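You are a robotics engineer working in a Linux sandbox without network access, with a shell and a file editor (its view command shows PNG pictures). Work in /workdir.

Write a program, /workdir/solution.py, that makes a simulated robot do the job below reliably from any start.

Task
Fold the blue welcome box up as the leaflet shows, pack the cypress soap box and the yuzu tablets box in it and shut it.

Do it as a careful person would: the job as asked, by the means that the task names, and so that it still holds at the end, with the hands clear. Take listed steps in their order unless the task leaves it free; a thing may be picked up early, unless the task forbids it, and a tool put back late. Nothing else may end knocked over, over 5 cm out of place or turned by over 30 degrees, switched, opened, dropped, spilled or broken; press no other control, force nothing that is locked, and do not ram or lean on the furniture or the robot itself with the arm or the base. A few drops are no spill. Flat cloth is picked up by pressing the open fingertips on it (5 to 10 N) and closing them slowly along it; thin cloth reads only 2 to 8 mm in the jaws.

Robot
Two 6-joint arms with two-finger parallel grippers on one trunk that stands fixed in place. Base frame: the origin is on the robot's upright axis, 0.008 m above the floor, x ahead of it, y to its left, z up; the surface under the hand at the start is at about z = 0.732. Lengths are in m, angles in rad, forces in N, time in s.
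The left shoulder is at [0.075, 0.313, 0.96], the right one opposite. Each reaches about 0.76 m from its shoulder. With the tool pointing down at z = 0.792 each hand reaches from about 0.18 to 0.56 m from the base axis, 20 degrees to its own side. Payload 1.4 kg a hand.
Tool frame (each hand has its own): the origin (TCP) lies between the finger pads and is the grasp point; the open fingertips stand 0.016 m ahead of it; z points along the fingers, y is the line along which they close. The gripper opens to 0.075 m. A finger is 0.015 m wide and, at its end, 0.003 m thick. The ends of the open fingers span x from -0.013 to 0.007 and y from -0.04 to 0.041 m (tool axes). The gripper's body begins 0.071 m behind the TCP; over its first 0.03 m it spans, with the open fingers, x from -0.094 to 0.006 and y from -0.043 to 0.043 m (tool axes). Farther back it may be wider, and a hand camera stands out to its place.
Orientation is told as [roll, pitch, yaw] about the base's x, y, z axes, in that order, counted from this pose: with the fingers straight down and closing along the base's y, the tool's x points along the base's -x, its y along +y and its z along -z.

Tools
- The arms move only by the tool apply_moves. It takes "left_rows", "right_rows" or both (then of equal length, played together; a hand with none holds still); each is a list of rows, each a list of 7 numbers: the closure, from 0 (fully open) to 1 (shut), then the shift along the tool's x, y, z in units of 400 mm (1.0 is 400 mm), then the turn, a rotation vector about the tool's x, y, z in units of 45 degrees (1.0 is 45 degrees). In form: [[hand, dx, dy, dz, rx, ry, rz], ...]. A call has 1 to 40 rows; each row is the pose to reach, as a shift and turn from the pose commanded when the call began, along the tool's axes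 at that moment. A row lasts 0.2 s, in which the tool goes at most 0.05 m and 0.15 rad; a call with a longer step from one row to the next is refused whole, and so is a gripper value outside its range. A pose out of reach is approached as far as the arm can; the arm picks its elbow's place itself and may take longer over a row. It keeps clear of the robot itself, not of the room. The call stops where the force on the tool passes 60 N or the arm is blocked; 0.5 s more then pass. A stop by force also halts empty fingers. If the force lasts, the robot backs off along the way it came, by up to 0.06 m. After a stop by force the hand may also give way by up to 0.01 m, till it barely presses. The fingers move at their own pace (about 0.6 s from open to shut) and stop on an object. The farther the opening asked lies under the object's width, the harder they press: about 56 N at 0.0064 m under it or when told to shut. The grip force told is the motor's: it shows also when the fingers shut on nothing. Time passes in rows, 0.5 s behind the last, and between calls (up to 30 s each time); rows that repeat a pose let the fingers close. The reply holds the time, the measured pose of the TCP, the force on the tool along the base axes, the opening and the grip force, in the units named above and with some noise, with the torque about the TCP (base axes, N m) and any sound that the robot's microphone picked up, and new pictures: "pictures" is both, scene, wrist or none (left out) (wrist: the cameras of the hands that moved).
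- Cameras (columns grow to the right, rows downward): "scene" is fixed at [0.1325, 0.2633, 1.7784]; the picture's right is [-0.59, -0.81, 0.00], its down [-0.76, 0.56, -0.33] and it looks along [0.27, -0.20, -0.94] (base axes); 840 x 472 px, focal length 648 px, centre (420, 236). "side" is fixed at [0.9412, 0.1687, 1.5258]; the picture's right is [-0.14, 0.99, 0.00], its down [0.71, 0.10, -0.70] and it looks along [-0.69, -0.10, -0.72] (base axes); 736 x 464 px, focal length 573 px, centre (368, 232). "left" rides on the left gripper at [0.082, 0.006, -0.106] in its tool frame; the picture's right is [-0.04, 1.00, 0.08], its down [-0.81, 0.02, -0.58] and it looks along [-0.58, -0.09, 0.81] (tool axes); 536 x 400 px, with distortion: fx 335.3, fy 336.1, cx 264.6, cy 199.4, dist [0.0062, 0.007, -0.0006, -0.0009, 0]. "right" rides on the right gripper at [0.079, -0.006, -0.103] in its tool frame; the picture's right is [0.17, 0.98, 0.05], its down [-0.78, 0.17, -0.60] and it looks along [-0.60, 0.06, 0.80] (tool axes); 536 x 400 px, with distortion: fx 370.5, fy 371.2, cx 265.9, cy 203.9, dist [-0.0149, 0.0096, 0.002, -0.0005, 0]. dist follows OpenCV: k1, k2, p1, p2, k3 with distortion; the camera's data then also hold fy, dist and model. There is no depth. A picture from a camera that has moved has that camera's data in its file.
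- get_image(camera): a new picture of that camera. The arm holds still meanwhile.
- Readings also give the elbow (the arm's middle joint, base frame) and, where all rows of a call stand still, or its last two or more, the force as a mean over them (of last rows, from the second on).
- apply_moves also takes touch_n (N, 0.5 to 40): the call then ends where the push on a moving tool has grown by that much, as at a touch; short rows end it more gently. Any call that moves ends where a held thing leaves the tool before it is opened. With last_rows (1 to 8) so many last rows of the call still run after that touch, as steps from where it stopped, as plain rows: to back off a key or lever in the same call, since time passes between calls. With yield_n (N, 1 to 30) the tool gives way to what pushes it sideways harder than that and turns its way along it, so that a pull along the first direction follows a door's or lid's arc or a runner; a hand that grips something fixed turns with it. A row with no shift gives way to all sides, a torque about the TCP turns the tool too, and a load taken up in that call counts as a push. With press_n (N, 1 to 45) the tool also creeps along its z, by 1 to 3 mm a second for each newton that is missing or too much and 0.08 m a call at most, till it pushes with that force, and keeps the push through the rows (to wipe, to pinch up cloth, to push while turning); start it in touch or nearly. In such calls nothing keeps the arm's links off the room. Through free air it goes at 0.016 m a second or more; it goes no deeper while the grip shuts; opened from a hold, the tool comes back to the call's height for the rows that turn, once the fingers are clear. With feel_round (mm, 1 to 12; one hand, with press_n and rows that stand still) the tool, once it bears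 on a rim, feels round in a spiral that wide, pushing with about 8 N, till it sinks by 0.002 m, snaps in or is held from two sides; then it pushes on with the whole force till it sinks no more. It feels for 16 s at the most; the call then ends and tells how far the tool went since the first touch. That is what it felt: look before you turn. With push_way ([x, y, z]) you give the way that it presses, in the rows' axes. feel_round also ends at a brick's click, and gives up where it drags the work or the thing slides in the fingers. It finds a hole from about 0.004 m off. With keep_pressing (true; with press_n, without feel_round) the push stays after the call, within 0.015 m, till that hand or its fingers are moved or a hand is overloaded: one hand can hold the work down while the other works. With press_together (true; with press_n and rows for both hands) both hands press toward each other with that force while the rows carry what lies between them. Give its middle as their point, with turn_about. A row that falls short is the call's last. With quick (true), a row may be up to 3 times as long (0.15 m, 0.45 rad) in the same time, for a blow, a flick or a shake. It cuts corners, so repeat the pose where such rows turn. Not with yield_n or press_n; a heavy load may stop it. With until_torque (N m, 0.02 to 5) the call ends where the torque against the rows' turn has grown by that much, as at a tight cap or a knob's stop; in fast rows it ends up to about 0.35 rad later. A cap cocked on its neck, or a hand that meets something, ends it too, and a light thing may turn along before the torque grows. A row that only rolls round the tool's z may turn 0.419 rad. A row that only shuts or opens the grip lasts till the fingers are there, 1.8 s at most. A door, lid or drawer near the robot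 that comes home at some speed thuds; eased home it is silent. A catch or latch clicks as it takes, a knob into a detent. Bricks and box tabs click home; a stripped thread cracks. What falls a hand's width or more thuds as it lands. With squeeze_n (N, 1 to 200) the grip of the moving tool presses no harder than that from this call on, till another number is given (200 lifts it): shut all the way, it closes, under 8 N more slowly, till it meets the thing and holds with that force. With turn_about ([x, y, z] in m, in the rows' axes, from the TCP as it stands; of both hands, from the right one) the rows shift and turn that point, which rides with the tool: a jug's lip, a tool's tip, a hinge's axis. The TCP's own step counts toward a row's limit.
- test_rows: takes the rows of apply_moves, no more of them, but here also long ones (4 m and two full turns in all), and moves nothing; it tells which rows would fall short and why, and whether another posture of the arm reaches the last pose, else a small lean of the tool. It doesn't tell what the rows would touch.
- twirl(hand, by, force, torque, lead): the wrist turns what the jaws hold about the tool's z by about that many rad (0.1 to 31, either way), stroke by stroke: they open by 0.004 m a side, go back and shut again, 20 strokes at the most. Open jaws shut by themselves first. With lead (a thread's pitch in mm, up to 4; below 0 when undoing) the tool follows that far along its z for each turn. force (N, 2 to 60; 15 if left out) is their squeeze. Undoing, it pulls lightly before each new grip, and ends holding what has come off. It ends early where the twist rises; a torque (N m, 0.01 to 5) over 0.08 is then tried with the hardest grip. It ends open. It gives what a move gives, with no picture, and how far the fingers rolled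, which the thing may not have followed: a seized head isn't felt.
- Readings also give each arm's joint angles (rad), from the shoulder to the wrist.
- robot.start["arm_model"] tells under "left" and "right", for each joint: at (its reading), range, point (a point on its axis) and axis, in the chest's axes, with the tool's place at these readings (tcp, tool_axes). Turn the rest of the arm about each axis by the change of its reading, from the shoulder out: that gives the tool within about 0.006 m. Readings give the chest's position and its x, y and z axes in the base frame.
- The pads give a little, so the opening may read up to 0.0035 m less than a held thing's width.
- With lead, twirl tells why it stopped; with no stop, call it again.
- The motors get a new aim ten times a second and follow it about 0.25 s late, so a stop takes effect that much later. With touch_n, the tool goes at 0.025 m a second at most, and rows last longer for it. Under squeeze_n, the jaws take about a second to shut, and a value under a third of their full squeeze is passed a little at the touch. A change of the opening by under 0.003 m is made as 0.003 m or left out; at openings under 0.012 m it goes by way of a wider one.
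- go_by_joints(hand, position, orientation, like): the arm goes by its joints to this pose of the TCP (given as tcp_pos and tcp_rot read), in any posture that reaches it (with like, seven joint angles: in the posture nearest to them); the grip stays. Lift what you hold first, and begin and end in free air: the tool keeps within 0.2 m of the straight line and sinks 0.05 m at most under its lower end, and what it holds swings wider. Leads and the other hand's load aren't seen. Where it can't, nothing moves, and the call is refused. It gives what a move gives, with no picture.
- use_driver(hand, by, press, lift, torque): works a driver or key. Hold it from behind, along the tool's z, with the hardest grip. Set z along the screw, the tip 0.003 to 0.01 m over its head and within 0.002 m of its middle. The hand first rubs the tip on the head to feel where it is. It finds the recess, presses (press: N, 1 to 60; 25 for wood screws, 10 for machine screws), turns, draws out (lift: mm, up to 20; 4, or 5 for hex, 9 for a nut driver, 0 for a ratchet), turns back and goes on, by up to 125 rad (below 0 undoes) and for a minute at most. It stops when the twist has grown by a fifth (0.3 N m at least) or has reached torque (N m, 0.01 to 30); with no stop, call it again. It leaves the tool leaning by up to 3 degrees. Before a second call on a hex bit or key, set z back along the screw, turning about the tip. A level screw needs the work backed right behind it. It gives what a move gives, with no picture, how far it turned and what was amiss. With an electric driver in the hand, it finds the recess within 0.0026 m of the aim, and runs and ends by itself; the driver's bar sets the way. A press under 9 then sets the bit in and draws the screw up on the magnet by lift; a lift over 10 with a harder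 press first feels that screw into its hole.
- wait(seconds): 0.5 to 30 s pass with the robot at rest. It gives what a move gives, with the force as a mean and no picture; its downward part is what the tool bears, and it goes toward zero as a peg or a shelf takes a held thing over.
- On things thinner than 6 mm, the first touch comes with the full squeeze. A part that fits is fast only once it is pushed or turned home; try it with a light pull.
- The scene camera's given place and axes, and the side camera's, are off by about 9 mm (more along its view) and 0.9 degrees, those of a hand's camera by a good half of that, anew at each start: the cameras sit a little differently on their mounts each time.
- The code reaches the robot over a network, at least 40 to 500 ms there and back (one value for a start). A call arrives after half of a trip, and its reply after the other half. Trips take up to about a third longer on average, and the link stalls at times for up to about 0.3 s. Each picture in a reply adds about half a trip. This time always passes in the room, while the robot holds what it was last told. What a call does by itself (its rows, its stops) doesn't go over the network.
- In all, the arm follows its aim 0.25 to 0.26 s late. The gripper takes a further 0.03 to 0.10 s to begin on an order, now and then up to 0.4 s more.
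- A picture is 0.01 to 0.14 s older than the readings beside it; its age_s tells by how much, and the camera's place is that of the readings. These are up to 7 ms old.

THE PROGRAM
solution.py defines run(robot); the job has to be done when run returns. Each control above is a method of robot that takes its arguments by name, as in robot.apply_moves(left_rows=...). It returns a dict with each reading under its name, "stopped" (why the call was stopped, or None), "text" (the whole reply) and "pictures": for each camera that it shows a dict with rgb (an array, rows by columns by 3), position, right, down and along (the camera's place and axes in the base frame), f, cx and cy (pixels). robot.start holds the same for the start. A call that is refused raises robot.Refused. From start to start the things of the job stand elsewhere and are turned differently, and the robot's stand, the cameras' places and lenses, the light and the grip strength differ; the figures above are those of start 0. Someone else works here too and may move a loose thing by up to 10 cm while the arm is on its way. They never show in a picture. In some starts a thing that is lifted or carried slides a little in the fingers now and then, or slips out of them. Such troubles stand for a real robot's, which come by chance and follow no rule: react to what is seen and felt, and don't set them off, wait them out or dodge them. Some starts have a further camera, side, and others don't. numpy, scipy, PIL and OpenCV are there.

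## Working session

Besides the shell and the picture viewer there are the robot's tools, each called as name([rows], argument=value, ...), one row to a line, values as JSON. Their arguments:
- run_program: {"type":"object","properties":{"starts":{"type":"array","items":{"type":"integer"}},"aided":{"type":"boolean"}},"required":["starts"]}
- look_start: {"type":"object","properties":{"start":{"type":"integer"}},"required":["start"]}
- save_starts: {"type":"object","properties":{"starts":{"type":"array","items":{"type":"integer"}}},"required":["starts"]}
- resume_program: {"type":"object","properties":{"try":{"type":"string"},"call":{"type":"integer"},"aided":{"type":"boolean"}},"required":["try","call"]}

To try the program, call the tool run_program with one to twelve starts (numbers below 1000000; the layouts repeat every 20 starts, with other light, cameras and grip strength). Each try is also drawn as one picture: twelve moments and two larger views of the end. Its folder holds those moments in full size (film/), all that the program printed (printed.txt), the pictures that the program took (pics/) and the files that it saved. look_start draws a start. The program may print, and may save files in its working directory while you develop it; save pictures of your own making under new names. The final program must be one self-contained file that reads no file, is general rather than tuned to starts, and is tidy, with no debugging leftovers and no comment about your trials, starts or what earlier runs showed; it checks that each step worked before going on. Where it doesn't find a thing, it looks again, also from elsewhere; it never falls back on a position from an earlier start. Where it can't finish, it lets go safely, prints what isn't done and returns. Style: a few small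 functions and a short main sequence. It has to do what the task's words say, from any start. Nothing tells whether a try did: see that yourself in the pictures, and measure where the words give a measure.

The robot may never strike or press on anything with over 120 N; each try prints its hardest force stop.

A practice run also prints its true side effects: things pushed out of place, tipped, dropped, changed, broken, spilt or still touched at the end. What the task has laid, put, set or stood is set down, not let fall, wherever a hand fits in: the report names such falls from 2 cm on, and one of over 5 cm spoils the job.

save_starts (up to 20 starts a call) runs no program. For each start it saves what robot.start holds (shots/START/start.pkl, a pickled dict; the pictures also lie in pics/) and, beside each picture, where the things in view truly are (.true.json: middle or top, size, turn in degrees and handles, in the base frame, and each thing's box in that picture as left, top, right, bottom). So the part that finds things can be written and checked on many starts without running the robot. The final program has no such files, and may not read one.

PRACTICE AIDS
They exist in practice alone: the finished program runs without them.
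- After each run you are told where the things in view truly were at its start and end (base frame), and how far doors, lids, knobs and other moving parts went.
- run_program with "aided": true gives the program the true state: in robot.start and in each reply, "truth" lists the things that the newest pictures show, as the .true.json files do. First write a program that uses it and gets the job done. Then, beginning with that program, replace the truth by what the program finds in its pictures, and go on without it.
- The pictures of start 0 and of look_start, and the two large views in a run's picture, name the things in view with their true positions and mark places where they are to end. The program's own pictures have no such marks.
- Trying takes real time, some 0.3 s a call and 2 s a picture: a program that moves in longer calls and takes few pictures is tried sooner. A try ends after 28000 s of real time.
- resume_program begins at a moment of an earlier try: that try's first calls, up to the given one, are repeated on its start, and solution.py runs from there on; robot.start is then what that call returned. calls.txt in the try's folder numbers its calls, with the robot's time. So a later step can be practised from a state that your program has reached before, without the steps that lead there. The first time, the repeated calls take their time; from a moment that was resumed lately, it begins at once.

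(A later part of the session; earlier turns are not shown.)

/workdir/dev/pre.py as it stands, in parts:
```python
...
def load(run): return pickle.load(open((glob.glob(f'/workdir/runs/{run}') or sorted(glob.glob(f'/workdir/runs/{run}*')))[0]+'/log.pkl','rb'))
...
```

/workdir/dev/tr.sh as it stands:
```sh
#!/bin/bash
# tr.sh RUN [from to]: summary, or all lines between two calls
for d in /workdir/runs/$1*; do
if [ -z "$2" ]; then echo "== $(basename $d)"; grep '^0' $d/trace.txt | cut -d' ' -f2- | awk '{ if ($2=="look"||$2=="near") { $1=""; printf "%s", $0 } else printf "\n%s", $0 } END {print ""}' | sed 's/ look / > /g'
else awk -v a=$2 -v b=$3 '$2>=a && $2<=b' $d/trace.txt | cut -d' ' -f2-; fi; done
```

```bash
cd /workdir && cat src/e_rig.py src/f_items.py; cat dev/do.sh; cat dev/hook.py
```

```text
# ---------------------------------------------------------------- moving and looking

def at(x, y, z, yaw=-90., out=0., back=0., lean=0., swing=0., width=0., spot=(0, 0, 0), push=(0, 0, 0)):
    """A waypoint: the pose that puts a spot near the tip (tool axes) at x, y, z, and the effort (opening and push).

    The hand leans toward its own side by out, toward the robot by back and toward its camera by lean; swing turns the
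    leaning hand about the upright."""
    tip = pose(rz(swing) @ ry(-back) @ rx(-out) @ rz(yaw) @ ry(-lean) @ DOWN, (x, y, z)) @ pose(p=np.negative(spot))
    return tip, np.r_[width, push].astype(float)


def shifted(way, *shift):
    return pose(p=shift) @ way[0], way[1]


def pushing(way, *push):
    return way[0], np.r_[way[1][0], push]


def opened(way, width):
    return way[0], np.r_[width, way[1][1:]]


def mirrored(hand, m):
    return m if hand == 'left' else MIRROR @ m @ MIRROR


TABLE = 740.
SHOULDER = np.array([75., 313.])
HOME = pose(p=(380, 0, TABLE))  # where the box is folded
PARK = at(-105, 225, 175, yaw=-60, out=20, width=OPEN)
ABREAST = at(10, 215, 175, yaw=-105, out=20, width=OPEN)
AWAY = at(-180, 530, 210, yaw=-30, width=OPEN)


class Rig:
    """The robot with its arms and cameras, and the box as it was last seen."""

    def __init__(self, robot):
        self.robot, self.arms = robot, {hand: Arm(robot.start, hand) for hand in HANDS}
        self.scene = camera_pose(robot.start['pictures']['scene'])
        self.frame, self.place, self.folds, self.heard = HOME, HOME, dict.fromkeys(PANELS, 0.), ''
        self.goal, self.busy, self.gains = HOME[0, 3], 'left', dict.fromkeys(('scene', *HANDS), 1.)

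    def in_place(self, slack=1):
        """Whether the box lies straight ahead, at the distance that is its goal for now."""
        off = self.place[0, 3] - self.goal, self.place[1, 3], gap(self.place, HOME)[1]
        return np.all(np.abs(off) < np.multiply(slack, (12, 20, 4)))

    def own(self, hand, m):
        """A pose as it is written in that hand's waypoints."""
        return mirrored(hand, inv(self.frame) @ m)

    def here(self, hand):
        """The hand's last waypoint, without its push."""
        told = self.arms[hand].told
        return pushing((self.own(hand, told.tip), told.effort), 0, 0, 0)

    def trail(self, hand):
        """How far the hand has stayed short of its last waypoint."""
        return (self.here(hand)[0] - self.own(hand, self.arms[hand].tip()))[:3, 3]

    def room(self, hand, way):
        return self.arms[hand].room(self.frame @ mirrored(hand, way[0]))

    def sees(self, hand, way, points):
        return self.arms[hand].sees(self.frame @ mirrored(hand, way[0]), points)

    def plan(self, ways, step):
        """Rows, each for all hands that move, on straight lines through the waypoints."""
        rows = [{hand: self.arms[hand].told for hand in ways}]
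        for i in range(max(map(len, ways.values()))):
            was, goals = rows[-1], {}
            for hand, way in ways.items():
                tip, (width, x, y, z) = way[min(i, len(way) - 1)]
                goals[hand] = self.frame @ mirrored(hand, tip), np.r_[width, self.frame[:3, :3] @ (x, SIDE[hand] * y, z)]
            count = 1 + int(max(max(*np.divide(gap(was[hand].tip, tip), (step, 7)), norm((effort - was[hand].effort)[1:]) / 6)
                                for hand, (tip, effort) in goals.items()))
            for s in np.arange(1, count + 1) / count:
                rows.append({hand: self.arms[hand].row(between(was[hand].tip, tip, s),
                                                       was[hand].effort * (1 - s) + effort * s, rows[-1][hand].q)
                             for hand, (tip, effort) in goals.items()})
        return rows[1:]

    def bridge(self, rows):
        """The rows with more of them between those that lie too far apart for the robot."""
        out = [{hand: self.arms[hand].told for hand in rows[0]}]
        for row in rows:
            was = out[-1]
            count = 1 + int(max(max(np.divide(gap(was[hand].tool, r.tool), (45, 7.8))) for hand, r in row.items()))
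            for s in np.arange(1, count + 1) / count:
                angles = {hand: was[hand].q * (1 - s) + r.q * s for hand, r in row.items()}
                out.append({hand: row[hand]._replace(q=q, tool=self.arms[hand].forward(q)[0]) for hand, q in angles.items()})
        return out[1:]

    def go(self, hand, way, other=None, step=35., hold=0, **options):
        """Moves a hand, and with it the other one, through waypoints and holds the last for so many rows."""
        rows = self.plan({h: w if isinstance(w, list) else [w] for h, w in ((hand, way), (OTHER[hand], other)) if w}, step)
        rows, self.busy = rows + rows[-1:] * hold, hand
        while rows:
            rows, options = self.play(self.bridge(rows), options), {}

    def play(self, rows, options):
        """Sends one call's worth of rows and gives those that remain."""
        told = {hand: arm.told for hand, arm in self.arms.items()}
        reply = self.robot.apply_moves(**{hand + '_rows': [self.arms[hand].encode(row[hand]) for row in rows[:40]]
                                          for hand in rows[0]}, **options)
        text, steps = reply['text'], [{**told, **row} for row in [told, *rows]]
        ended = re.search(r'(?:in |\()row (\d+)', text)
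        done = int(ended.group(1)) if ended else min(40, len(rows))
        self.heard += ' '.join(re.findall(r'heard.*', text))
        for hand, arm in self.arms.items():
            arm.read(reply)
            arm.told = steps[done][hand]
            short = re.search(hand + r' hand out of reach.*?short by ([\d.]+) m and ([\d.]+) rad', text)
            if reply['stopped']:
                arm.settle(arm.told.effort[0])
            elif short:
                arm.fall_short(steps[done - 1][hand], np.array(short.groups(), float) * (1000, 57.3))
        if reply['stopped'] and 'left the tool' in text:
            return steps[done + 1:] or steps[-1:]
        if reply['stopped'] or ended and any(gap(self.arms[h].told.tip, row.tip)[0] > 15 for h, row in rows[-1].items()):
            raise Trouble(f"a move has ended early ({reply['stopped'] or 'out of reach'})")
        return [] if ended else rows[40:]

    def park(self, way=PARK):
        self.frame = HOME
        self.go('left', way, way, hold=1, squeeze_n=200)
        for hand, arm in self.arms.items():
            if np.greater(gap(arm.told.tip, arm.tip()), (9, 4)).any():
                arm.settle(OPEN)
                self.go(hand, way, hold=1)

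    def withdraw(self, hand):
        """Lowers a small box that the hand still holds, lets go and lifts the hand off the work."""
        arm = self.arms[hand]
        if arm.holds_item():
            self.go(hand, shifted(self.here(hand), 0, 0, 5 - self.here(hand)[0][2, 3]), step=10)
        for share in (0, .2, .5):  # a hand that cannot rise as it is turned turns toward PARK on the way
            tip, effort = self.own(hand, arm.tip()), np.r_[min(OPEN, arm.width + 10), 0, 0, 0]
            high = pose(between(tip, PARK[0], share)[:3, :3], (*tip[:2, 3], max(130, tip[2, 3])))
            with suppress(Trouble):
                self.go(hand, [(tip, effort)] * 4 + [(high, effort), PARK], squeeze_n=200)
                return

    def retreat(self):
        """Takes away first the hand that was at work, and then the one that may be holding the box."""
        self.frame = HOME
        for hand in (self.busy, OTHER[self.busy]):
            self.withdraw(hand)
        self.park()

    def view(self, camera):
        pic = cooled(self.robot.get_image(camera=camera)['pictures'][camera], self.gains[camera])
        return View(pic, self.scene if camera == 'scene' else self.arms[camera].camera(pic))

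    def balance(self, camera, views):
        """Undoes a camera's warm cast, where the flat blank looks grey in these views; gives them corrected."""
        points = carry(self.place, [list(product(range(-90, 240, 10), range(-80, 81, 10), [CARD]))])
        ratios = [blue / red for view in views
                  for red, _, blue in sample(view.pic['rgb'], project(view.pic, view.camera, points))[0] if red]
        gain = BLUE / np.clip(np.percentile(ratios + [BLUE], 70), 1, BLUE)
        self.gains[camera] *= gain
        return [View(cooled(view.pic, gain), view.camera) for view in views]

    def look(self, *choices, hands=HANDS):
        """Sees where the box is and how it is folded, and makes its frame that of the next moves."""
        views = [self.view(camera) for camera in ('scene', *hands)]
        if self.folds['front'] > 45 and any('front' in choice[0] for choice in choices):
            self.park(ABREAST)  # only from here does the rim of an upright front wall stand out against the table
            views += [self.view(hand) for hand in HANDS]
            self.park()
        self.place, self.folds, count = track_box(views, self.place, self.folds, choices)
        self.frame = self.place
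        expected = sum(len(view.borders(inv(self.place) @ view.camera, self.folds)[0]) for view in views)
        if count <= expected * (.25 if hands == HANDS else .1):  # a hand at work hides a part of the box
            raise Trouble('the box is not to be seen')


def angles(name, low, high, step=3):
    return [{name: deg} for deg in range(low, high + 1, step)]


def find_blank(rig):
    """Finds the flat blank in the scene camera, and that camera's true pose over it."""
    for way in (AWAY, shifted(AWAY, 150, -100, 50), PARK):
        rig.park(way)
        view = rig.view('scene')
        rig.place, score = search_box(view, pose(p=(340, 0, TABLE)), {}, 280, range(-70, 71, 2))
        fit = score > .55 and fit_camera(*rig.balance('scene', [view]), rig.place, [1])
        if fit:
            rig.scene = rig.place @ fit[0]
            return
    raise Trouble('the flat box is not to be seen')


SURVEY = [(-90, 10, 0, 150), (-90, -20, 20, 90), (-60, 0, -15, 150), (-30, 25, 0, 90), (0, 0, 10, 150), (0, 45, -15, 150),
          (0, -20, -15, 90), (40, 25, 20, 90), (45, 55, -10, 150), (80, 55, 20, 100), (80, 20, 0, 150), (80, 25, 30, 150)]


def survey(rig, hand):
    """Pictures of the blank from a hand's camera at each of SURVEY's yaws, leans and heights."""
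    arm, rim, postures, views = rig.arms[hand], carry(rig.place, RIM), [], []
    for yaw, out, back, z in SURVEY:
        ways = [at(x - HOME[0, 3], y, z, yaw, out, back, width=OPEN)
                for x in range(240, 450, 40) for y in range(-120, 330, 40) if np.hypot(x, y) < 450]
        ways.sort(key=lambda w: -rig.sees(hand, w, rim))
        way = next((w for w in ways if rig.room(hand, w) > 8), None)
        if way:
            try:
                rig.go(hand, way, hold=2)
            except Trouble:  # a picture from where the hand has got to serves as well
                rig.go(hand, rig.here(hand), hold=2)
            views.append(rig.view(hand))
            postures.append((arm.q + arm.bend(arm.q), arm.bracket(views[-1].pic)))
    rig.go(hand, [at(-60, 250, 190, yaw=20, width=OPEN), AWAY])
    return [(*posture, view.pic) for posture, view in zip(postures, rig.balance(hand, views))]


def calibrate(rig):
    """Finds the blank and measures both arms' errors against it."""
    for _ in range(3):
        find_blank(rig)
        fits = {hand: arm.calibrate(survey(rig, hand), rig.place) for hand, arm in rig.arms.items()}
        now = track_box([rig.view('scene')], rig.place, {}, [])[0]
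        if all(fits.values()) and gap(now, rig.place)[0] < 2:
            break
    else:
        raise Trouble('the arms could not be measured against the box')
    for hand, arm in rig.arms.items():
        arm.offsets, arm.base, arm.mount = fits[hand]
    tip = HOME @ at(-60, 0, 50)[0]
    read = [arm.row(mirrored(hand, tip), np.zeros(4), arm.q).tool[:2, 3] for hand, arm in rig.arms.items()]
    centred = pose(p=(*np.mean(read, 0) - tip[:2, 3], 0))
    rig.place, rig.scene = centred @ rig.place, centred @ rig.scene
    for arm in rig.arms.values():
        arm.base = centred @ arm.base
        arm.told = arm.told._replace(tip=arm.tip())


# ---------------------------------------------------------------- finding the small boxes

LENGTHS, WIDTHS, HEIGHT = range(68, 101, 4), range(44, 57, 4), 17.
Item = namedtuple('Item', 'score place size')


def surfaces(view):
    """A picture's colours on a log scale, how much each pixel looks like wood, and how much like a pale carton."""
    rgb = view.pic['rgb'].astype(np.float32)
    light = rgb.sum(2) + 30
    wood = np.clip((-view.tint / light - .06) / .04, 0, 1)
    pale = np.clip(5 * light / np.average(light, weights=wood + 1e-6) - 2, 0, 1) * (view.blue < .6)
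    return np.log(rgb + 30), wood, pale.astype(np.float32)


def edge_maps(image):
    """How clearly an edge runs across the rows, and across the columns, at each cell of an image."""
    down, right = (norm(cv2.Sobel(cv2.blur(image, size), cv2.CV_32F, *order), axis=2) / 8
                   for size, order in (((3, 1), (0, 1)), ((1, 3), (1, 0))))
    return [np.maximum(a - 2 * b - .01, 0) / (a + .02) for a, b in ((down, right), (right, down))]


def item_scores(view, maps, frame, grid):
    """For each point of a grid, how well a small box along the frame's x fits there, and its best length and width."""
    (colours, wood, pale), camera = maps, inv(frame) @ view.camera
    high, low = (project(view.pic, camera, grid + (0, 0, z)) for z in (HEIGHT, 0))
    inner, outer = (cv2.boxFilter(sample(wood, low), -1, size, normalize=False) for size in ((39, 59), (53, 73)))
    score, sizes = (outer - inner) / (53 * 73 - 39 * 59) * cv2.blur(sample(pale, high), (19, 31)), []
    edges, toward = [edge_maps(sample(colours, uv)) for uv in (high, low)], camera[:3, 3] - grid
    for axis, spans, side in ((0, LENGTHS, WIDTHS[0]), (1, WIDTHS, LENGTHS[0])):
        top, foot = (uniform_filter1d(m[axis], int(side / CELL) + 1, 1 - axis) for m in edges)
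        ahead, behind = (top + .4 * foot * (s * toward[..., axis] > .15 * toward[..., 2]) for s in (1, -1))
        pairs = np.array([np.roll(ahead, -k, axis) * np.roll(behind, k, axis) for k in np.int32(np.divide(spans, 2 * CELL))])
        score *= np.sqrt(np.abs(pairs.max(0)))
        sizes.append(np.take(spans, pairs.argmax(0)))
    return score, np.stack(sizes, -1)


def apart(items):
    """The items, the clearest first, without those that overlap a clearer one."""
    kept = []
    for item in sorted(items, key=lambda i: -i.score):
        if all(gap(item.place, other.place)[0] > 55 for other in kept):
            kept.append(item)
    return kept


def find_items(view, centre, reach):
    """What looks like a small box on the table within reach of a point."""
    steps, maps, found = np.arange(-reach - 70, reach + 70, CELL), surfaces(view), []
    grid = np.stack(np.meshgrid(steps, steps, 0., indexing='ij'), -1)[:, :, 0]
    for deg in range(0, 180, 4):
        frame = pose(rz(deg), (*centre[:2], TABLE))
        score, sizes = item_scores(view, maps, frame, grid)
        peaks = (score > .12) & (score == cv2.dilate(score, np.ones((25, 25)))) & (norm(grid, axis=2) < reach)
        found += [Item(s, frame @ pose(p=p), size) for s, p, size in zip(score[peaks], grid[peaks], sizes[peaks])]
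    return apart(found)


def spot_items(rig, count):
    """That many small boxes outside of the big one, as the scene camera and the hands' cameras see them together."""
    for way in (AWAY, at(-80, 380, 230, yaw=0, width=OPEN), at(-100, 260, 230, yaw=-30, width=OPEN)):
        rig.park(way)
        scene, seen = rig.view('scene'), []
        for hand in HANDS:
            seen += [item for view in (scene, rig.view(hand)) for item in find_items(view, (450, 280 * SIDE[hand]), 350)
                     if item.place[1, 3] * SIDE[hand] > 0 and gap(item.place, rig.place)[0] > 80]
        items = apart(item._replace(score=sum(i.score for i in seen if gap(i.place, item.place)[0] < 15)) for item in seen)
        if len(items) >= count and items[count - 1].score > .4:
            return items[:count]
    raise Trouble('a small box is not to be seen')
#!/bin/bash
# do.sh RUN call [assignments] <<< code : resumes and runs the code with rig
r=$1; n=$2; shift 2; /workdir/dev/mk.sh "RESUME=('$r',$n)" "DO=r'''$(cat)
'''" "$@"


# ================================================================ DEV HOOK
import pickle, time, glob, sys, os, traceback
np.set_printoptions(precision=1, suppress=True, linewidth=200)
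TN = {'front': 'front wall', 'back': 'back wall', 'lid': 'lid', 'tuck': 'tuck flap'}
for _h in HANDS:
    TN.update({f'{_h} {a}': f'{_h} {b}' for a, b in (('front ear', 'front ear'), ('back ear', 'back ear'), ('outer', 'outer wall'), ('top', 'wall top'), ('inner', 'inner wall'), ('wing', 'lid wing'))})
SL = "slide"
KNOWN = ('time', 'left_', 'right_', 'left joints', 'right joints', 'chest', 'taken', 'stops so far')
def ints(v): return ','.join(str(int(round(x))) for x in v)
def short(k): return ''.join(w[0] for w in k.split()) if ' ' in k else k
def xyw(m): return np.r_[m[:2, 3], to_vec(m[:3, :3])[2]]
class D:
    log, truth, n, W, rig, shown, lines, states, t0 = [], {}, 0, None, None, {}, [], {}, time.time()
def say(s, level=0):
    D.lines.append((level, D.n, s))
    with open('trace.txt', 'a') as f: f.write(f"{level} {D.n} {s}\n")
def where():
    f = sys._getframe(); o = []
    while f:
        if f.f_code.co_name not in ('where', 'note', 'call', 'play', 'go', 'view', 'run', 'attempt', 'dev_attempt', 'dev_play', 'dev_look', '<listcomp>', '<genexpr>', '<dictcomp>', 'carry_to'):
            return f'{f.f_code.co_name}+{f.f_lineno - f.f_code.co_firstlineno}'
        f = f.f_back
def tfolds(): return {'floor': D.truth.get('blue welcome box', {}).get('tilt', 0), **{k: D.truth.get('blue welcome box ' + v, {}).get('now', 0.) for k, v in TN.items()}}
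def tpose(name, deg=0):
    t = D.truth.get(name)
    if t is None: return None
    m = pose(rz(t['yaw'] + deg), (*1000 * np.array(t['centre'][:2]), TABLE))
    return m if D.W is None else D.W @ m
def tbox(): return tpose('blue welcome box', 90)
class Proxy:
    def __init__(self, robot): self._r, self.start, self.Refused = robot, robot.start, robot.Refused; self.note(robot.start)
    def note(self, reply):
        for t in reply.get('truth') or []: D.truth[t['name']] = t
        for l in reply['text'].split('\n'):
            if not l.startswith(KNOWN): say(f"! {where()} {l.replace('out of reach, approached as far as the arm can', '')[:140]}", int('left the tool' in l))
    def __getattr__(self, k):
        def call(**a):
            if k == 'apply_moves' and any(where().startswith(p) for p in PICS): a['pictures'] = 'both'
            r = getattr(self._r, k)(**a); D.n += 1; self.note(r); D.reply = r
            return r
        return call
def record(rig, kind, **k):
    D.log.append(dict(kind=kind, n=D.n, tag=where(), frame=rig.frame, place=rig.place, folds=dict(rig.folds), tbox=tbox(), tfolds=tfolds(), items={n: (tpose(n), D.truth[n]) for n in D.truth if n.endswith(('soap box', 'tablets box'))},
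                      qs={h: a.q for h, a in rig.arms.items()}, ws={h: a.width for h, a in rig.arms.items()}, **k))
_play, _view, _look, _attempt, _spot, _find, _fb = Rig.play, Rig.view, Rig.look, attempt, spot_items, find_items, find_blank
def dev_play(rig, rows, options):
    last = rows[:40][-1]
    try: return _play(rig, rows, options)
    finally:
        record(rig, 'move')
        for c, p in (D.reply.get('pictures') or {}).items():
            if c != 'side': record(rig, 'pic', cam=c, pic=p, camera=rig.scene if c == 'scene' else rig.arms[c].camera(p))
        f = tfolds(); ch = {k: v for k, v in f.items() if abs(v - D.shown.get(k, 0)) > 1.5}; D.shown.update(ch)
        e = ' '.join(f"{h[0]} {ints(rig.own(h, a.tip())[:2, 3])},{rig.own(h, a.tip())[2, 3]:.{int(where().startswith(SL))}f} e{ints((rig.own(h, a.tip()) - rig.own(h, last[h].tip))[:3, 3])}" + (f" w{a.width:.0f}" if abs(a.width - last[h].effort[0]) > 2 else '') for h, a in rig.arms.items() if h in last)
        b = xyw(inv(rig.place) @ tbox()) if D.truth and D.W is not None else [0]
        say(f"{where()} {' '.join(f'{short(k)}={v:.0f}' for k, v in ch.items())}|{'box ' + ints(b) if max(map(abs, b)) > 2.5 else ''}| {e}" + ''.join(f' {f[k] if k in f else D.reply[k]:.1f}' for k in FINE), 1)
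def dev_view(rig, camera):
    v = _view(rig, camera); record(rig, 'pic', cam=camera, pic=v.pic, camera=v.camera); D.log[-1]['tag'] = sys._getframe(1).f_code.co_name + ' ' + sys._getframe(2).f_code.co_name
    return v
def dev_look(rig, *choices, hands=HANDS):
    before = rig.place, dict(rig.folds); t = time.time()
    try: _look(rig, *choices, hands=hands)
    finally:
        record(rig, 'look', before=before, choices=choices, hands=hands); f = tfolds(); names = {k for c in choices for d in c for k in d} - {'floor'}
        if D.truth: say(f"  look {ints(xyw(rig.place))} e{ints(xyw(inv(tbox()) @ rig.place))} " + ' '.join(f'{short(k)}{f[k]:.0f}{v - f[k]:+.0f}' for k, v in rig.folds.items() if k in names or abs(v - f[k]) > (4 if ' ' not in k else 15) or abs(f[k] - D.lastf.get(k, 0)) > 4))
        else: say(f"  look {ints(xyw(rig.place))} " + ' '.join(f'{short(k)}{v:.0f}' for k, v in rig.folds.items() if k in names))
        D.lastf = f
D.lastf = {}
def snapshot(rig):
    D.states[D.n] = pickle.dumps(dict(time=D.reply.get('time'), step=D.step, W=D.W, truth=D.truth, rig={k: v for k, v in vars(rig).items() if k not in ('robot', 'arms')}, arms={h: dict(vars(a), told=tuple(a.told), lens=dict(a.lens, rgb=np.zeros((*a.lens['rgb'].shape[:2], 0)))) for h, a in rig.arms.items()}))
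def dev_attempt(rig, action, *args):
    if action.__name__ == STOP: raise SystemExit
    snapshot(rig); say(f"{action.__name__} {' '.join(str(a) for a in args if isinstance(a, (str, int)))}")
    def act(*a):
        try: action(*a)
        except Trouble as e: say(f'TROUBLE {e}'); raise
    o = _attempt(rig, act, *args)
    if ONCE: raise SystemExit
    if action.__name__ in ('put_in', 'set_aside', 'close_lid') and D.truth:
        say('  ' + ' '.join(f"{n[0]} {ints(xyw(inv(tbox()) @ tpose(n)))} z{1000 * (t['foot_top_z'][0] - D.truth['blue welcome box']['foot_top_z'][0]):.0f} t{t['tilt']}" for n, t in D.truth.items() if n.endswith(('soap box', 'tablets box'))))
    return o
def item_text(i):
    T = [tpose(n) for n in D.truth if n.endswith(('soap box', 'tablets box'))]
    e = min((xyw(inv(t) @ i.place) for t in T), key=lambda e: norm(e[:2])) if T else None
    return f"{i.score:.2f}@{ints(i.place[:2, 3])}" + (f" e{ints([*e[:2], (e[2] + 90) % 180 - 90])}" if e is not None and norm(e[:2]) < 40 else '')
def spot_items(rig, count):
    o = _spot(rig, count); say('  spot ' + ' | '.join(map(item_text, o))); return o
def find_items(view, centre, reach, *a):
    o = _find(view, centre, reach, *a)
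    if reach < 200: say('  near ' + ' | '.join(map(item_text, o[:2])))
    return o
_contents = contents
def contents(rig):
    o = _contents(rig); say('  near c' + ints(100 * o)); return o
def find_blank(rig):
    _fb(rig); say(f'blank {ints(xyw(rig.place))}')
Rig.play, Rig.view, Rig.look, attempt = dev_play, dev_view, dev_look, dev_attempt
def run(robot):
    first = 0
    try:
        if 'arm_model' in robot.start and not RESUME: rig = Rig(Proxy(robot))
        else:
            S = pickle.load(open(glob.glob(f'/workdir/runs/{RESUME[0]}*')[0] + '/states.pkl', 'rb')); s = pickle.loads(S[RESUME[1]])
            rig = Rig.__new__(Rig); rig.goal = 380.; vars(rig).update(s['rig']); rig.arms = {}; D.W, D.truth, D.n, first = s['W'], s['truth'], RESUME[1], s['step']; D.reply = robot.start; D.shown = tfolds()
            for h, v in s['arms'].items(): rig.arms[h] = Arm.__new__(Arm); vars(rig.arms[h]).update(v, told=Row(*v['told']))
            rig.robot = Proxy(robot); rig.folds.update(FIX)
            for h, a in rig.arms.items():
                if not hasattr(a, 'lens'): a.lens = rig.view(h).pic; a.eye = pose(p=(0, 0, -TIP)) @ a.bracket(a.lens)
        D.rig, D.step = rig, first
        if DO: exec(DO, {**globals(), 'rig': rig}); raise SystemExit
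        for D.step in range(first, len(STEPS)):
            STEPS[D.step][1](rig)
            if D.step == 0:
                if D.truth: D.W = rig.place @ inv(tbox())
                say('cal ' + ' '.join(f'{ints(a.offsets)} m{ints(a.mount[:3, 3])}' for a in rig.arms.values()) + (f' W{ints(xyw(inv(HOME) @ D.W @ HOME))}' if D.truth else '')); snapshot(rig)
        say('DONE')
    except Trouble as e: say(f'FAILED {e}')
    except SystemExit: say('STOP')
    except Exception: say('CRASH ' + traceback.format_exc()[-700:].replace('\n', ' // '))
    finally:
        print(D.lines[-1][2], round(time.time() - D.t0), 's')
        pickle.dump(D.states, open('states.pkl', 'wb'))
        pickle.dump(dict(log=D.log, arms={h: dict(vars(a), told=None) for h, a in D.rig.arms.items()}), open('log.pkl', 'wb'))
FIX, ONCE, FINE, DO = {}, False, (), None
```

```bash
cd /workdir && ls runs | tail -30 && dev/tr.sh 120_start410 | tail -60; python3 - <<'E'
import pickle
S=pickle.load(open('/workdir/runs/120_start410/states.pkl','rb'))
print(sorted(S))
E
tail -5 runs/119_start410/calls.txt; cat runs/119_start410/printed.txt
```

```text
117_start310
118_start302
118_start303
118_start306
118_start308
118_start310
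118_start311
118_start312
118_start313
118_start317
118_start318
118_start319
118_start330
119_start400
119_start401
119_start402
119_start403
119_start404
119_start405
119_start406
119_start407
119_start408
119_start409
119_start410
119_start411
120_start400
120_start410
121_start400
122_start400
123_start400
== 120_start410

2 blank 394,146,-4
53 cal -1,0,1,4,-1,0 m-2,3,0 1,0,0,-3,0,0 m-7,1,-5 W-4,-15,1
57   spot 1.02@580,-102 e1,-2,-1 | 0.98@546,356 e0,3,0
57 set_aside  near 0.59@580,-102 e1,-2,-1 near 0.35@581,-103 e0,-3,-1
70   c 181,-320,5 z0 t0 y 145,252,104 z0 t0
74   spot 1.11@548,-216 e2,1,-1 | 0.95@546,356 e0,3,0 > 387,115,-4 e-1,0,0
78 slide  > 343,13,-2 e1,0,0 back-0+0
102 pry left 36 104 > 342,13,-2 e0,0,0 back18+0
112 fold_back left 94 > 341,14,-2 e0,0,0 back45+0
123 slide  > 381,13,0 e0,-1,0 back45-4
138 pry right -38 45 > 380,13,0 e1,0,0 front13-1 back41-1
148 pry right -38 45 > 379,12,0 e0,0,0 front22-0 back41-1
158 fold_back left 142 > 379,13,0 e0,0,0 back77-0
169 fold_front left > 380,13,0 e0,-1,0 front87+1 back77-1 lfe-12-0 lbe-1-0 rfe-12-1 rbe-1+1
190 press_wall left 1 > 380,13,0 e0,0,0 front87+1 back86-0 lfe-12-0 lbe-9-0 rfe-12-1 rbe-9-0
210 fold_ear left back > 380,14,0 e1,1,0 front78+1 > 380,13,0 e1,-1,0 front78+0 back79-0 lfe-12-0 lbe86+0 rfe-12-0 rbe-9+0
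226 fold_ear left front > 380,14,0 e1,1,0 > 380,13,0 e1,-1,0 front76+0 back79+0 lfe85-1 lbe86+0 rfe-12-0 rbe-9-1
242 fold_ear right back > 380,14,0 e1,0,0 > 380,14,0 e1,0,0 front76+0 back77+0 lfe85-0 lbe86-0 rfe-12-1 rbe84-1
258 fold_ear right front > 380,14,0 e1,0,0 > 380,14,0 e1,0,0 front79+0 back77-0 lfe85+2 lbe86+0 rfe89-1 rbe84-1
274 roll_side right > 378,12,-1 e1,0,0 front88+1 > 377,16,0 e0,0,0 back86+0 ro29-0 rt2+0 ri1+1
301 ! draw_down+8 heard: click > 378,13,0 e1,0,1 rbe89-4 ro90+1 rt92-3 ri87+3
309 seat right > 378,13,0 e1,0,1 ro90+1 rt93-4 ri86+3
316 roll_side left > 378,12,-1 e1,-1,0 > 375,12,0 e1,-2,1 back89+0 lo70-36 lt1-1 li1-1
341 ! draw_down+8 left hand : row 2 (row 2: the arm would meet the robot's body; short by 0.007 m and 0.017 rad)
342 ! draw_down+8 left hand : row 1 (row 1: the arm would meet the robot's body; short by 0.017 m and 0.052 rad) > 376,14,-1 e1,0,0 lfe89-5 lo90+1 lt78+13 li102-11
350 seat left
354 ! draw_down+8 heard: click > 375,15,-1 e1,-1,1 lo90+2 lt95-5 li84+6
367   spot 1.20@546,-216 e0,1,-1 | 0.96@546,356 e0,3,0 near c-15,-2,16
368 put_in 0 near 0.55@548,-216 e2,1,-1 near
372 TROUBLE a small box is no longer where it was
375   c 229,-251,1 z0 t0 y 163,347,102 z0 t0 > 375,15,-1 e0,0,1 near c-14,-2,15
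383   spot 0.96@546,356 e0,3,0 | 0.81@596,-244 e1,0,1 near c-15,-2,16
384 put_in 0 near 0.53@596,-242 e1,2,1 near 0.52@597,-243 e2,1,1 > 376,15,-1 e1,0,1
398   c 12,1,89 z3 t0 y 165,347,102 z0 t0 > 374,14,-2 e1,-1,0 near c10,5,-15
406   spot 0.91@546,356 e0,3,0 near c10,5,-16
407 put_in 1 near 0.55@557,362 e4,-9,0 | 0.18@491,382 near 0.40@561,361 e3,-12,0 > 374,14,-2 e1,-1,0
550   c 12,1,89 z3 t0 y 12,1,89 z20 t0 > 374,15,-2 e1,0,0 near c32,5,-37
554 fold_wing left > 374,14,-2 e1,0,0 > 373,14,-2 e0,0,1 lw92+2
573 fold_wing right > 374,14,-3 e-1,0,0 > 373,14,-2 e0,-1,0 rw92-0
592 close_lid right > 373,14,-2 e0,0,0
630   c 12,2,90 z3 t0 y 12,2,90 z20 t0 > 376,12,-3 e0,0,0 lid91+2 tuck88-4
633 DONE
[53, 57, 78, 102, 112, 123, 138, 148, 158, 169, 190, 210, 226, 242, 258, 274, 309, 316, 350, 368, 384, 407, 554, 573, 592]
2002 3428.2 s get_image
2003 3429.1 s get_image
2004 3431.3 s apply_moves
2005 3433.4 s apply_moves
2006 3434.6 s apply_moves
Stopped, since a small box could not be put in. Not done: packing, shutting the lid.
```

```bash
cd /workdir && cat src/g_fold.py
```

```text
# ---------------------------------------------------------------- folding the tray

TRAY = {name: 0. if name.endswith(('floor', 'lid', 'tuck', 'wing')) else 89.5 for name in PANELS}
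CORNER = (6.5, 0, 0)  # the fingertip's edge on the camera's side
SLANT = dict(out=25, spot=CORNER)
NOTCH = np.array([[(111, 108, 0), (.35, 1, 0)]])  # where a fingertip can push the blank, and the way out from there
WALL_FOOT = np.array([[(52, 75, CARD), (-1, 0, 0)]])
FLAP_EDGES = np.array([[(-49, 200, 0), (-1, 0, 0)], [(49, 200, 0), (1, 0, 0)], [(15, 221, 0), (0, 1, 0)]])


def cos(deg):
    return np.cos(np.radians(deg))


def sin(deg):
    return np.sin(np.radians(deg))


def on(panel, folds, *point):
    """Where a point of a panel lies at these folds, and the panel's normal."""
    m = panel_poses(folds)[panel]
    return carry(m, point), m[:3, 2]


def attempt(rig, action, *args):
    """Carries an action out and leaves both hands parked; tells whether it ran to its end."""
    try:
        action(rig, *args)
        rig.park()
        return True
    except Trouble:
        rig.retreat()
        return False


def loose_parts(rig):
    """How the walls and the ears may stand now; while the lid is low, the box may as well rest on that."""
    folds = rig.folds
    if folds['back'] < 45:
        return [[{'back': deg, 'floor': tipped * deg} for deg in range(0, 46, 3) for tipped in (0, 1)]]
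    walls = [angles(name, int(folds[name]) - 18, 102, 2) for name in ('back', 'front') if folds[name] > 45]
    ears = [angles(name, -48, 0, 6) if folds[name] < 45 else angles(name, 60, 99) for name in folds if 'ear' in name]
    return walls + ears if folds['right outer'] < 20 else []


def crease(rig, name, good, least, action, *args):
    """Repeats an action till the fold stays at a good angle; it has to keep the least one."""
    for _ in range(5):
        if rig.folds[name] >= good:
            return
        if rig.folds['right outer'] < 20:
            square(rig)
        choices = *loose_parts(rig), angles(name, int(rig.folds[name]) - 9, 108, 2)
        if attempt(rig, action, *args):
            rig.folds[name] = good + 5
        rig.look(*choices)
    if rig.folds[name] < least:
        raise Trouble(f'the {name} flap stays at only {rig.folds[name]:.0f} degrees')


def slide(rig, choice):
    """Pushes the box by its edges, with fingertips that are kept a hair above the table, on which they would jam."""
    def edge_point(hand, edge, s, away=0.):
        return carry(rig.own(hand, between(rig.place, goal, s)), edge[0] + away * edge[1])

    def pulled(hand, edge):
        start, outside, end = (edge_point(hand, edge, *step) for step in ((0, 0), (0, 1), (1, 0)))
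        return (end - start) @ (outside - start)

    def touch(hand, s, away=0.):
        x, y, z = edge_point(hand, edges[hand], s, away)
        back = np.interp(norm(HOME[:2, 3] + (x, y) - SHOULDER), (349, 650), (-15, 52))
        if choice is NOTCH:
            return at(x, y, z, yaw=0, back=max(3, back), spot=CORNER)
        return at(x, y, z, out=38, back=max(3, back), spot=CORNER) if choice is WALL_FOOT else at(x, y, z, back=back, **SLANT)

    def trails():
        return np.array([rig.trail(hand) for hand in HANDS])

    rig.frame, goal = HOME, pose(p=(rig.goal, 0 if choice is NOTCH else np.clip(rig.place[1, 3], -30, 30), TABLE))
    edges = {hand: min(choice, key=lambda edge: pulled(hand, edge)) for hand in HANDS}
    length = max(norm(edge_point(hand, edge, 1) - edge_point(hand, edge, 0)) for hand, edge in edges.items())
    rig.go('left', *([shifted(touch(hand, 0, 12), 0, z / 3, z) for z in (80, 12, 0)] for hand in HANDS))
    rig.go('left', *(pushing(touch(hand, 0, 12), 0, 0, -6) for hand in HANDS))
    levels, lifts, end = 1 - trails()[:, 2], -1 - trails()[:, 2], 1 + 6 / length
    for step in [(0, 6)] + [(s, 0) for s in np.linspace(0, end, 2 + int(length / 8))]:
        rig.go('left', *(shifted(touch(hand, *step), 0, 0, lift) for hand, lift in zip(HANDS, lifts)))
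        lifts += .8 * (levels - lifts + trails()[:, 2]) + np.maximum(norm(trails()[:, :2], axis=1) - 9, 0) / 4
    rig.go('left', *([shifted(touch(hand, end, 6), 0, z / 3, z) for z in (15, 80)] for hand in HANDS))


def square(rig):
    """Brings the box to where it is to be worked on."""
    flat = rig.folds['back'] < 8
    for _ in range(5):
        if rig.in_place(1 if flat else (1, 2, 1)):
            return
        near = rig.place[0, 3] < 270  # no hand fits between such a box and the robot
        attempt(rig, slide, FLAP_EDGES if not (flat or near) else NOTCH if rig.folds['back'] < 25 else WALL_FOOT)
        rig.look(*loose_parts(rig))
    if not rig.in_place(3):
        raise Trouble('the box does not slide into place')


def hold(rig, hand, way):
    """Presses the box on the table."""
    touch = pushing(way, 0, 0, 0)
    rig.go(hand, [shifted(touch, 0, 50, 110), shifted(touch, 0, 0, 11)])
    rig.go(hand, [touch, way], step=6)


def let_go(rig, hand):
    rig.go(hand, [shifted(rig.here(hand), *shift) for shift in ((0, 0, 0), (0, 0, 15), (0, 50, 110))], step=25)


def flap_hold(drag=0.):
    return at(0, 170, CARD, out=40, width=OPEN, spot=CORNER, push=(drag, 0, -30))


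def pry(rig, hand, x, y):
    """Starts a crease: one finger pins the floor at x, y while the other grips the flap's cut edge and levers it up."""
    def way(tilt, z, span=OPEN, force=0.):
        way = at(x, y, z, back=np.sign(x) * tilt, spot=(0, -np.sign(x) * span / 2, 0), push=(0, 0, -force))
        return opened(way, OPEN if span == OPEN else 20)

    level = -np.degrees(CARD / OPEN)
    rig.go(hand, [way(level, 110), way(level, 12)])
    rig.go(hand, [way(level, CARD), way(level, CARD, OPEN, 36)], step=4)
    rig.go(hand, way(level, CARD, 71, 36), hold=4, squeeze_n=22)
    rig.go(hand, [way(tilt, CARD, 71 - tilt ** 2 / 450, 36) for tilt in range(5, 36, 5)], hold=10)
    rig.go(hand, [way(20, CARD, 69, 30), way(20, CARD, OPEN, 30)], hold=2)
    rig.go(hand, [way(15, CARD), way(15, 40), way(0, 110)], step=15, squeeze_n=200)


def back_way(deg, force=0.):
    """A finger behind the lid's wing; while that is low, it also bears on the wing's edge, turned away from the leaflet."""
    reach, drop = np.interp(deg, (40, 70, 90, 130, 170), (148, 145, 145, 132, 130)), np.interp(deg, (90, 130), (15, 0))
    swing = np.interp(deg, (40, 70), (20, 0))
    return at(51.5 + reach * cos(deg), 98, reach * sin(deg) - drop, out=50 - swing / 5, swing=swing,
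              push=force * ry(-deg) @ (np.interp(deg, (30, 54), (-3, 0)), 0, 1))


def fold_back(rig, hand, end):
    """Swings the back wall to that angle, by the lid."""
    if rig.folds['back'] < 32:
        start, under = 14, [(160, 175, 110), (184, 160, 20), (206, 98, 18), (189, 98, 18)]
    else:
        start, under = 30, [(120, 210, 110), (160, 180, 40), (186, 98, 40)]
    hold(rig, OTHER[hand], flap_hold())
    rig.go(hand, [at(*p, out=46, swing=20) for p in ((30, 210, 140), *under)])
    rig.go(hand, [back_way(deg, 1.5) for deg in range(start, end + 1, 8)], hold=25)
    rig.go(hand, [back_way(deg) for deg in np.linspace(end, .8 * end - 42, 8)])
    rig.go(hand, [at(120, 210, rig.here(hand)[0][2, 3] + 17, out=50), at(80, 215, 150, out=45), PARK])
    let_go(rig, OTHER[hand])


def fold_front(rig, hand):
    """Swings the front wall over, with a finger under its edge."""
    def way(deg, force=0.):
        return at(-54 - 58 * cos(deg), -50, 58 * sin(deg) - np.interp(deg, (15, 45), (12, 9)), **SLANT,
                  back=np.interp(deg, (30, 90), (18, 0)), push=(force, 0, force * cos(deg) / 2))

    hold(rig, OTHER[hand], flap_hold())
    rig.go(hand, [shifted(way(15), *shift) for shift in ((0, 120, 120), (-6, 0, 50), (-6, 0, 0))])
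    rig.go(hand, [way(deg, 3) for deg in range(15, 96, 8)], flap_hold(-3), step=5)
    rig.go(hand, [at(-32, -50, 48, **SLANT, push=(4, 0, 0)), wall_way(-1, 135, 3)], step=5)
    press_home(rig, hand, -1, 149)


def wall_way(s, deg, force=0.):
    """A fingertip on the outside of the back wall (s = 1) or of the front wall."""
    return at(s * (51.5 + 46 * cos(deg) + 3 * sin(deg)), 25 if s > 0 else -50, 1.5 + 46 * sin(deg) - 1.5 * cos(deg), **SLANT,
              push=(-s * force * sin(deg), 0, force * cos(deg)))


def to_wall(s, y=25):
    behind, before = ((20, 215, 150), (150, 200, 120), (150, 130, 45), (150, y, 45)), ((-95, 0, 110), (-95, -50, 45))
    return [at(*p, **SLANT) for p in (behind if s > 0 else before)]


def press_home(rig, hand, s, deg):
    """Presses a wall that leans inward down to that angle till its crease has set, and takes both hands away."""
    force = 4.
    for _ in range(6):
        rig.go(hand, wall_way(s, deg, force), flap_hold(4 * s), step=5, hold=3)
        force = np.clip(force + np.clip(rig.trail(hand) @ wall_way(s, deg, 1)[1][1:], -7, 7), 0, 34)
    back = [wall_way(s, deg) for deg in range(135, 110 if s > 0 else 70, -10)]
    rig.go(hand, [wall_way(s, 135, 3), *back, *to_wall(s)[::-1], PARK], flap_hold())
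    let_go(rig, OTHER[hand])


def press_wall(rig, hand, s):
    """Presses a wall that stands up far over, so that it springs back to upright."""
    hold(rig, OTHER[hand], flap_hold())
    rig.go(hand, to_wall(s))
    rig.go(hand, [wall_way(s, deg, 3) for deg in range(115 if s > 0 else 75, 136, 10)], flap_hold(3 * s))
    press_home(rig, hand, s, 154)


def raise_walls(rig):
    crease(rig, 'back', 13, 9, pry, 'left', 36, 104)
    crease(rig, 'back', 32, 25, fold_back, 'left', 94)  # high enough to clear the leaflet, low enough for the next pry
    rig.goal = HOME[0, 3]
    crease(rig, 'front', 13, 9, pry, 'right', -38, 45)
    crease(rig, 'back', 60, 50, fold_back, 'left', 142)
    crease(rig, 'front', 55, 55, fold_front, 'left')
    crease(rig, 'front', 81, 72, press_wall, 'left', -1)
    crease(rig, 'back', 80, 76, press_wall, 'left', 1)


def fold_ear(rig, hand, wall):
    """Swings an ear in from below, while the other hand's open jaws hold the floor and keep the walls upright."""
    def way(deg, force=0., reach=36.):
        point, normal = on(f'left {wall} ear', {wall: rig.folds[wall], f'left {wall} ear': deg}, s * 68, 90 + reach, -3)
        return at(*point, yaw=80, out=22, back=np.interp(deg, (0, 150), (25, 30 if s > 0 else -15)),
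                  push=force * normal if deg < 90 else (0, -force, 0))

    s, start = 1 if wall == 'back' else -1, min(-35, rig.folds[f'{hand} {wall} ear'] - 28)
    hold(rig, OTHER[hand], at(4, 37, 9, out=35, back=13, width=54, spot=CORNER, push=(0, 0, -34)))
    rig.look(hands=[hand])
    rig.go(hand, [shifted(way(start), 0, 80, 100), shifted(way(start + 10, 0, 70), 0, 0, 20), way(start)])
    rig.go(hand, [way(deg, 2) for deg in (*range(-15, 136, 15), 152)], hold=20)
    rig.go(hand, [way(deg) for deg in (130, 110, 90, 70)] + [shifted(way(70), 0, 70, 60), PARK])
    let_go(rig, OTHER[hand])


def fold_ears(rig):
    for hand, wall in 2 * list(product(HANDS, ('back', 'front'))):  # the second round is for ears that were knocked back
        crease(rig, f'{hand} {wall} ear', 78, 70, fold_ear, hand, wall)


def grip_front(rig, hand, grip=at(-53, 45, 25, out=30, back=2)):
    """Takes the front wall between the jaws, sets it upright and, if need be, the box straight."""
    wide = opened(shifted(grip, 1.5 - 45 * cos(rig.folds['front']), 0, 0), 30)
    rig.go(hand, [shifted(wide, 0, 50, 90), wide])
    rig.go(hand, opened(wide, 0), hold=3, squeeze_n=30)
    rig.go(hand, grip)
    if not rig.in_place():
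        rig.frame = rig.place = HOME
        rig.go(hand, grip, step=10)
    rig.go(hand, pushing(grip, 0, 0, -10))
    rig.folds['front'] = 90.
    rig.look(hands=[OTHER[hand]])


def free_front(rig, hand):
    wide = opened(shifted(rig.here(hand), -5, 0, 0), 20)
    rig.go(hand, rig.here(hand), hold=2)
    rig.go(hand, [wide] * 3 + [shifted(wide, 0, 20, 70 - wide[0][2, 3]), shifted(wide, -30, 140, 70), PARK], squeeze_n=200)


def lift_way(deg, force=0.):
    """A finger's flank under the edge of the side flap."""
    point, normal = on('left outer', {'left outer': deg}, -30, 214.6, -1.5)
    width = np.interp(deg, (35, 85), (0, 68))
    return at(*point, yaw=0, lean=18, out=min(45, 100 - deg), width=width, spot=(6.5, -5.5 - width / 2, -22),
              push=force * (normal + (deg < 55) * rx(90) @ normal))


def roll_way(deg, width=68.):
    """One fingertip on the inner wall as it turns over the upright outer wall, which stands between the jaws."""
    top = min(88, .85 * deg)
    point, normal = on('left inner', {'left outer': 90, 'left top': top, 'left inner': deg - top}, -30, 196, -2)
    return at(*point, yaw=0, lean=18, out=np.interp(deg, (0, 60), (10, 0)), width=width, spot=(6.5, -width / 2, 0),
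              push=2.5 * normal)


def astride(y, z, width, force=0., out=0.):
    """The jaws astride a side wall, with the outer fingertip at y and z."""
    return at(-28, y, z, yaw=0, lean=18, out=out, width=width, spot=(6.5, width / 2, 0), push=(0, 0, -force))


TO_SIDE = [at(-40, 200, 130, yaw=0), astride(105, 90, 30), astride(105, 12, 30)]


def lift_side(rig, hand):
    """Gets a finger under a side flap, while the other hand lifts the box, and creases the flap."""
    grip = rig.here(OTHER[hand])
    rig.go(hand, [shifted(lift_way(12.5), 0, 40, z) for z in (80, 0)], shifted(grip, 0, 0, 36))
    rig.go(hand, lift_way(12.5), step=15)
    rig.go(hand, [lift_way(15, 1), lift_way(25, 1)], [grip, pushing(grip, 0, 0, -14)], step=10)
    rig.go(hand, [lift_way(deg, 1) for deg in (35, 45, 55, 65, 75)], hold=5)
    rig.go(hand, [lift_way(55), shifted(lift_way(35), 0, 30, 0), shifted(lift_way(35), 0, 30, 70)])


def turn_side_over(rig, hand):
    """Turns a creased side flap up and over, whether it is still straight or has been rolled before."""
    outer = rig.folds[hand + ' outer']
    if rig.folds[hand + ' top'] + rig.folds[hand + ' inner'] < 55:
        rig.go(hand, [shifted(lift_way(15), 0, y, z) for y, z in ((40, 90), (40, 0), (0, 0))])
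        rig.go(hand, [lift_way(deg, 1) for deg in (25, 35, 45, 55, 65, 75, 85, 90)])
        rig.go(hand, [roll_way(deg) for deg in range(15, 91, 15)])
        rig.go(hand, [roll_way(105), roll_way(120)])
        rig.go(hand, [roll_way(deg, width) for deg, width in np.linspace((120, 62), (135, 37), 5)])
    else:
        rig.go(hand, [astride(180, z, OPEN, out=45) for z in (110, 46 * sin(outer))])
        rig.go(hand, [astride(95 + 48 * cos(deg), 47 * sin(deg), OPEN, out=45) for deg in np.linspace(outer, 92, 4)], step=10)
        rig.go(hand, [*[astride(93, 47, 50, out=45)] * 3, astride(93, 47, 50, out=20),
                      roll_way(108, 47), roll_way(122, 43), roll_way(135, 37)], step=6)
    rig.go(hand, [astride(96, 30, 24, 2)] * 3 + [astride(96, 14, 27, 4)], step=6, hold=3)
    if rig.trail(hand)[2] < -10:
        raise Trouble('the inner wall does not go down')


def side_states(hand):
    """How a side flap may stand: rolled, straight or sprung back."""
    sprung = [(outer, *rest) for outer in range(0, 71, 5) for rest in ((0, 0), (35, 5), (55, 18), (55, 60), (30, 62))]
    return [dict(zip((hand + ' outer', hand + ' top', hand + ' inner'), state)) for state in [(90, 90, 90)] + sprung]


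def draw_down(rig, hand):
    """Pinches a rolled side and slides down it, which draws its tab into the slot."""
    rig.go(hand, astride(97, 15, 14), hold=2)
    for squeeze in (9, 13, 18):  # the lightest grip that closes the wall slides best
        if rig.arms[hand].width > 10.5:
            rig.go(hand, opened(astride(96, 15, 12), 0), hold=4, squeeze_n=squeeze)
    for force in (28, 37, 46):
        if 'click' not in rig.heard:
            rig.go(hand, opened(astride(96, 8, 12, force), 0), step=2, hold=8)
    rig.go(hand, opened(astride(96, 10, 12), 0))
    rig.go(hand, [TO_SIDE[-1]] * 2 + TO_SIDE[::-1] + [PARK], squeeze_n=200)


def roll_side(rig, hand):
    """Rolls a side flap over the ears and pinches it."""
    rig.heard = ''
    grip_front(rig, OTHER[hand])
    if rig.folds[hand + ' outer'] < 22:
        lift_side(rig, hand)
    if rig.folds[OTHER[hand] + ' outer'] < 82:  # the ear of a leaning wall stands too high for the roll
        upright = [at(120, 210, 135, out=50), *(back_way(deg) for deg in (58, 70, 84, 97))]
        rig.go(hand, upright, hold=3)
        rig.go(hand, upright[::-1], step=15)
    rig.go(hand, PARK)
    rig.look(angles('back', 66, 96), side_states(hand), hands=[hand])
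    if rig.folds['back'] < 77:
        raise Trouble('the back wall leans too far')
    turn_side_over(rig, hand)
    rig.go(hand, opened(astride(96, 15, 12), 0), hold=8, squeeze_n=50)
    if not 6 < rig.arms[hand].width < 13:
        raise Trouble('the side wall does not close up')
    draw_down(rig, hand)
    free_front(rig, OTHER[hand])


def seat(rig, hand):
    """Presses a rolled side down, so that its tab clicks home."""
    if 'click' not in rig.heard:
        rig.go(hand, TO_SIDE)
        draw_down(rig, hand)
    top = at(-10, 87, 61, back=15)
    above = [shifted(top, -20, 60, 50), shifted(top, 0, 0, 35), shifted(top, 0, 0, 9)]
    rig.go(hand, above)
    rig.go(hand, pushing(top, 0, 0, -28), step=6, hold=3)
    rig.go(hand, [top, *above[::-1]])


def roll_sides(rig):
    for hand in ('right', 'left'):
        rig.heard, seated = '', rig.folds[hand + ' outer'] > 82
        for _ in range(6):
            if not seated:
                action = seat if rig.folds[hand + ' outer'] > 82 else roll_side
                attempt(rig, action, hand)
                rig.look(side_states(hand))
                seated = action == seat and rig.folds[hand + ' outer'] > 82 and 'click' in rig.heard
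        if not seated:
            raise Trouble(f'the tab of the {hand} side has not clicked home')
    rig.folds = dict(TRAY)
```

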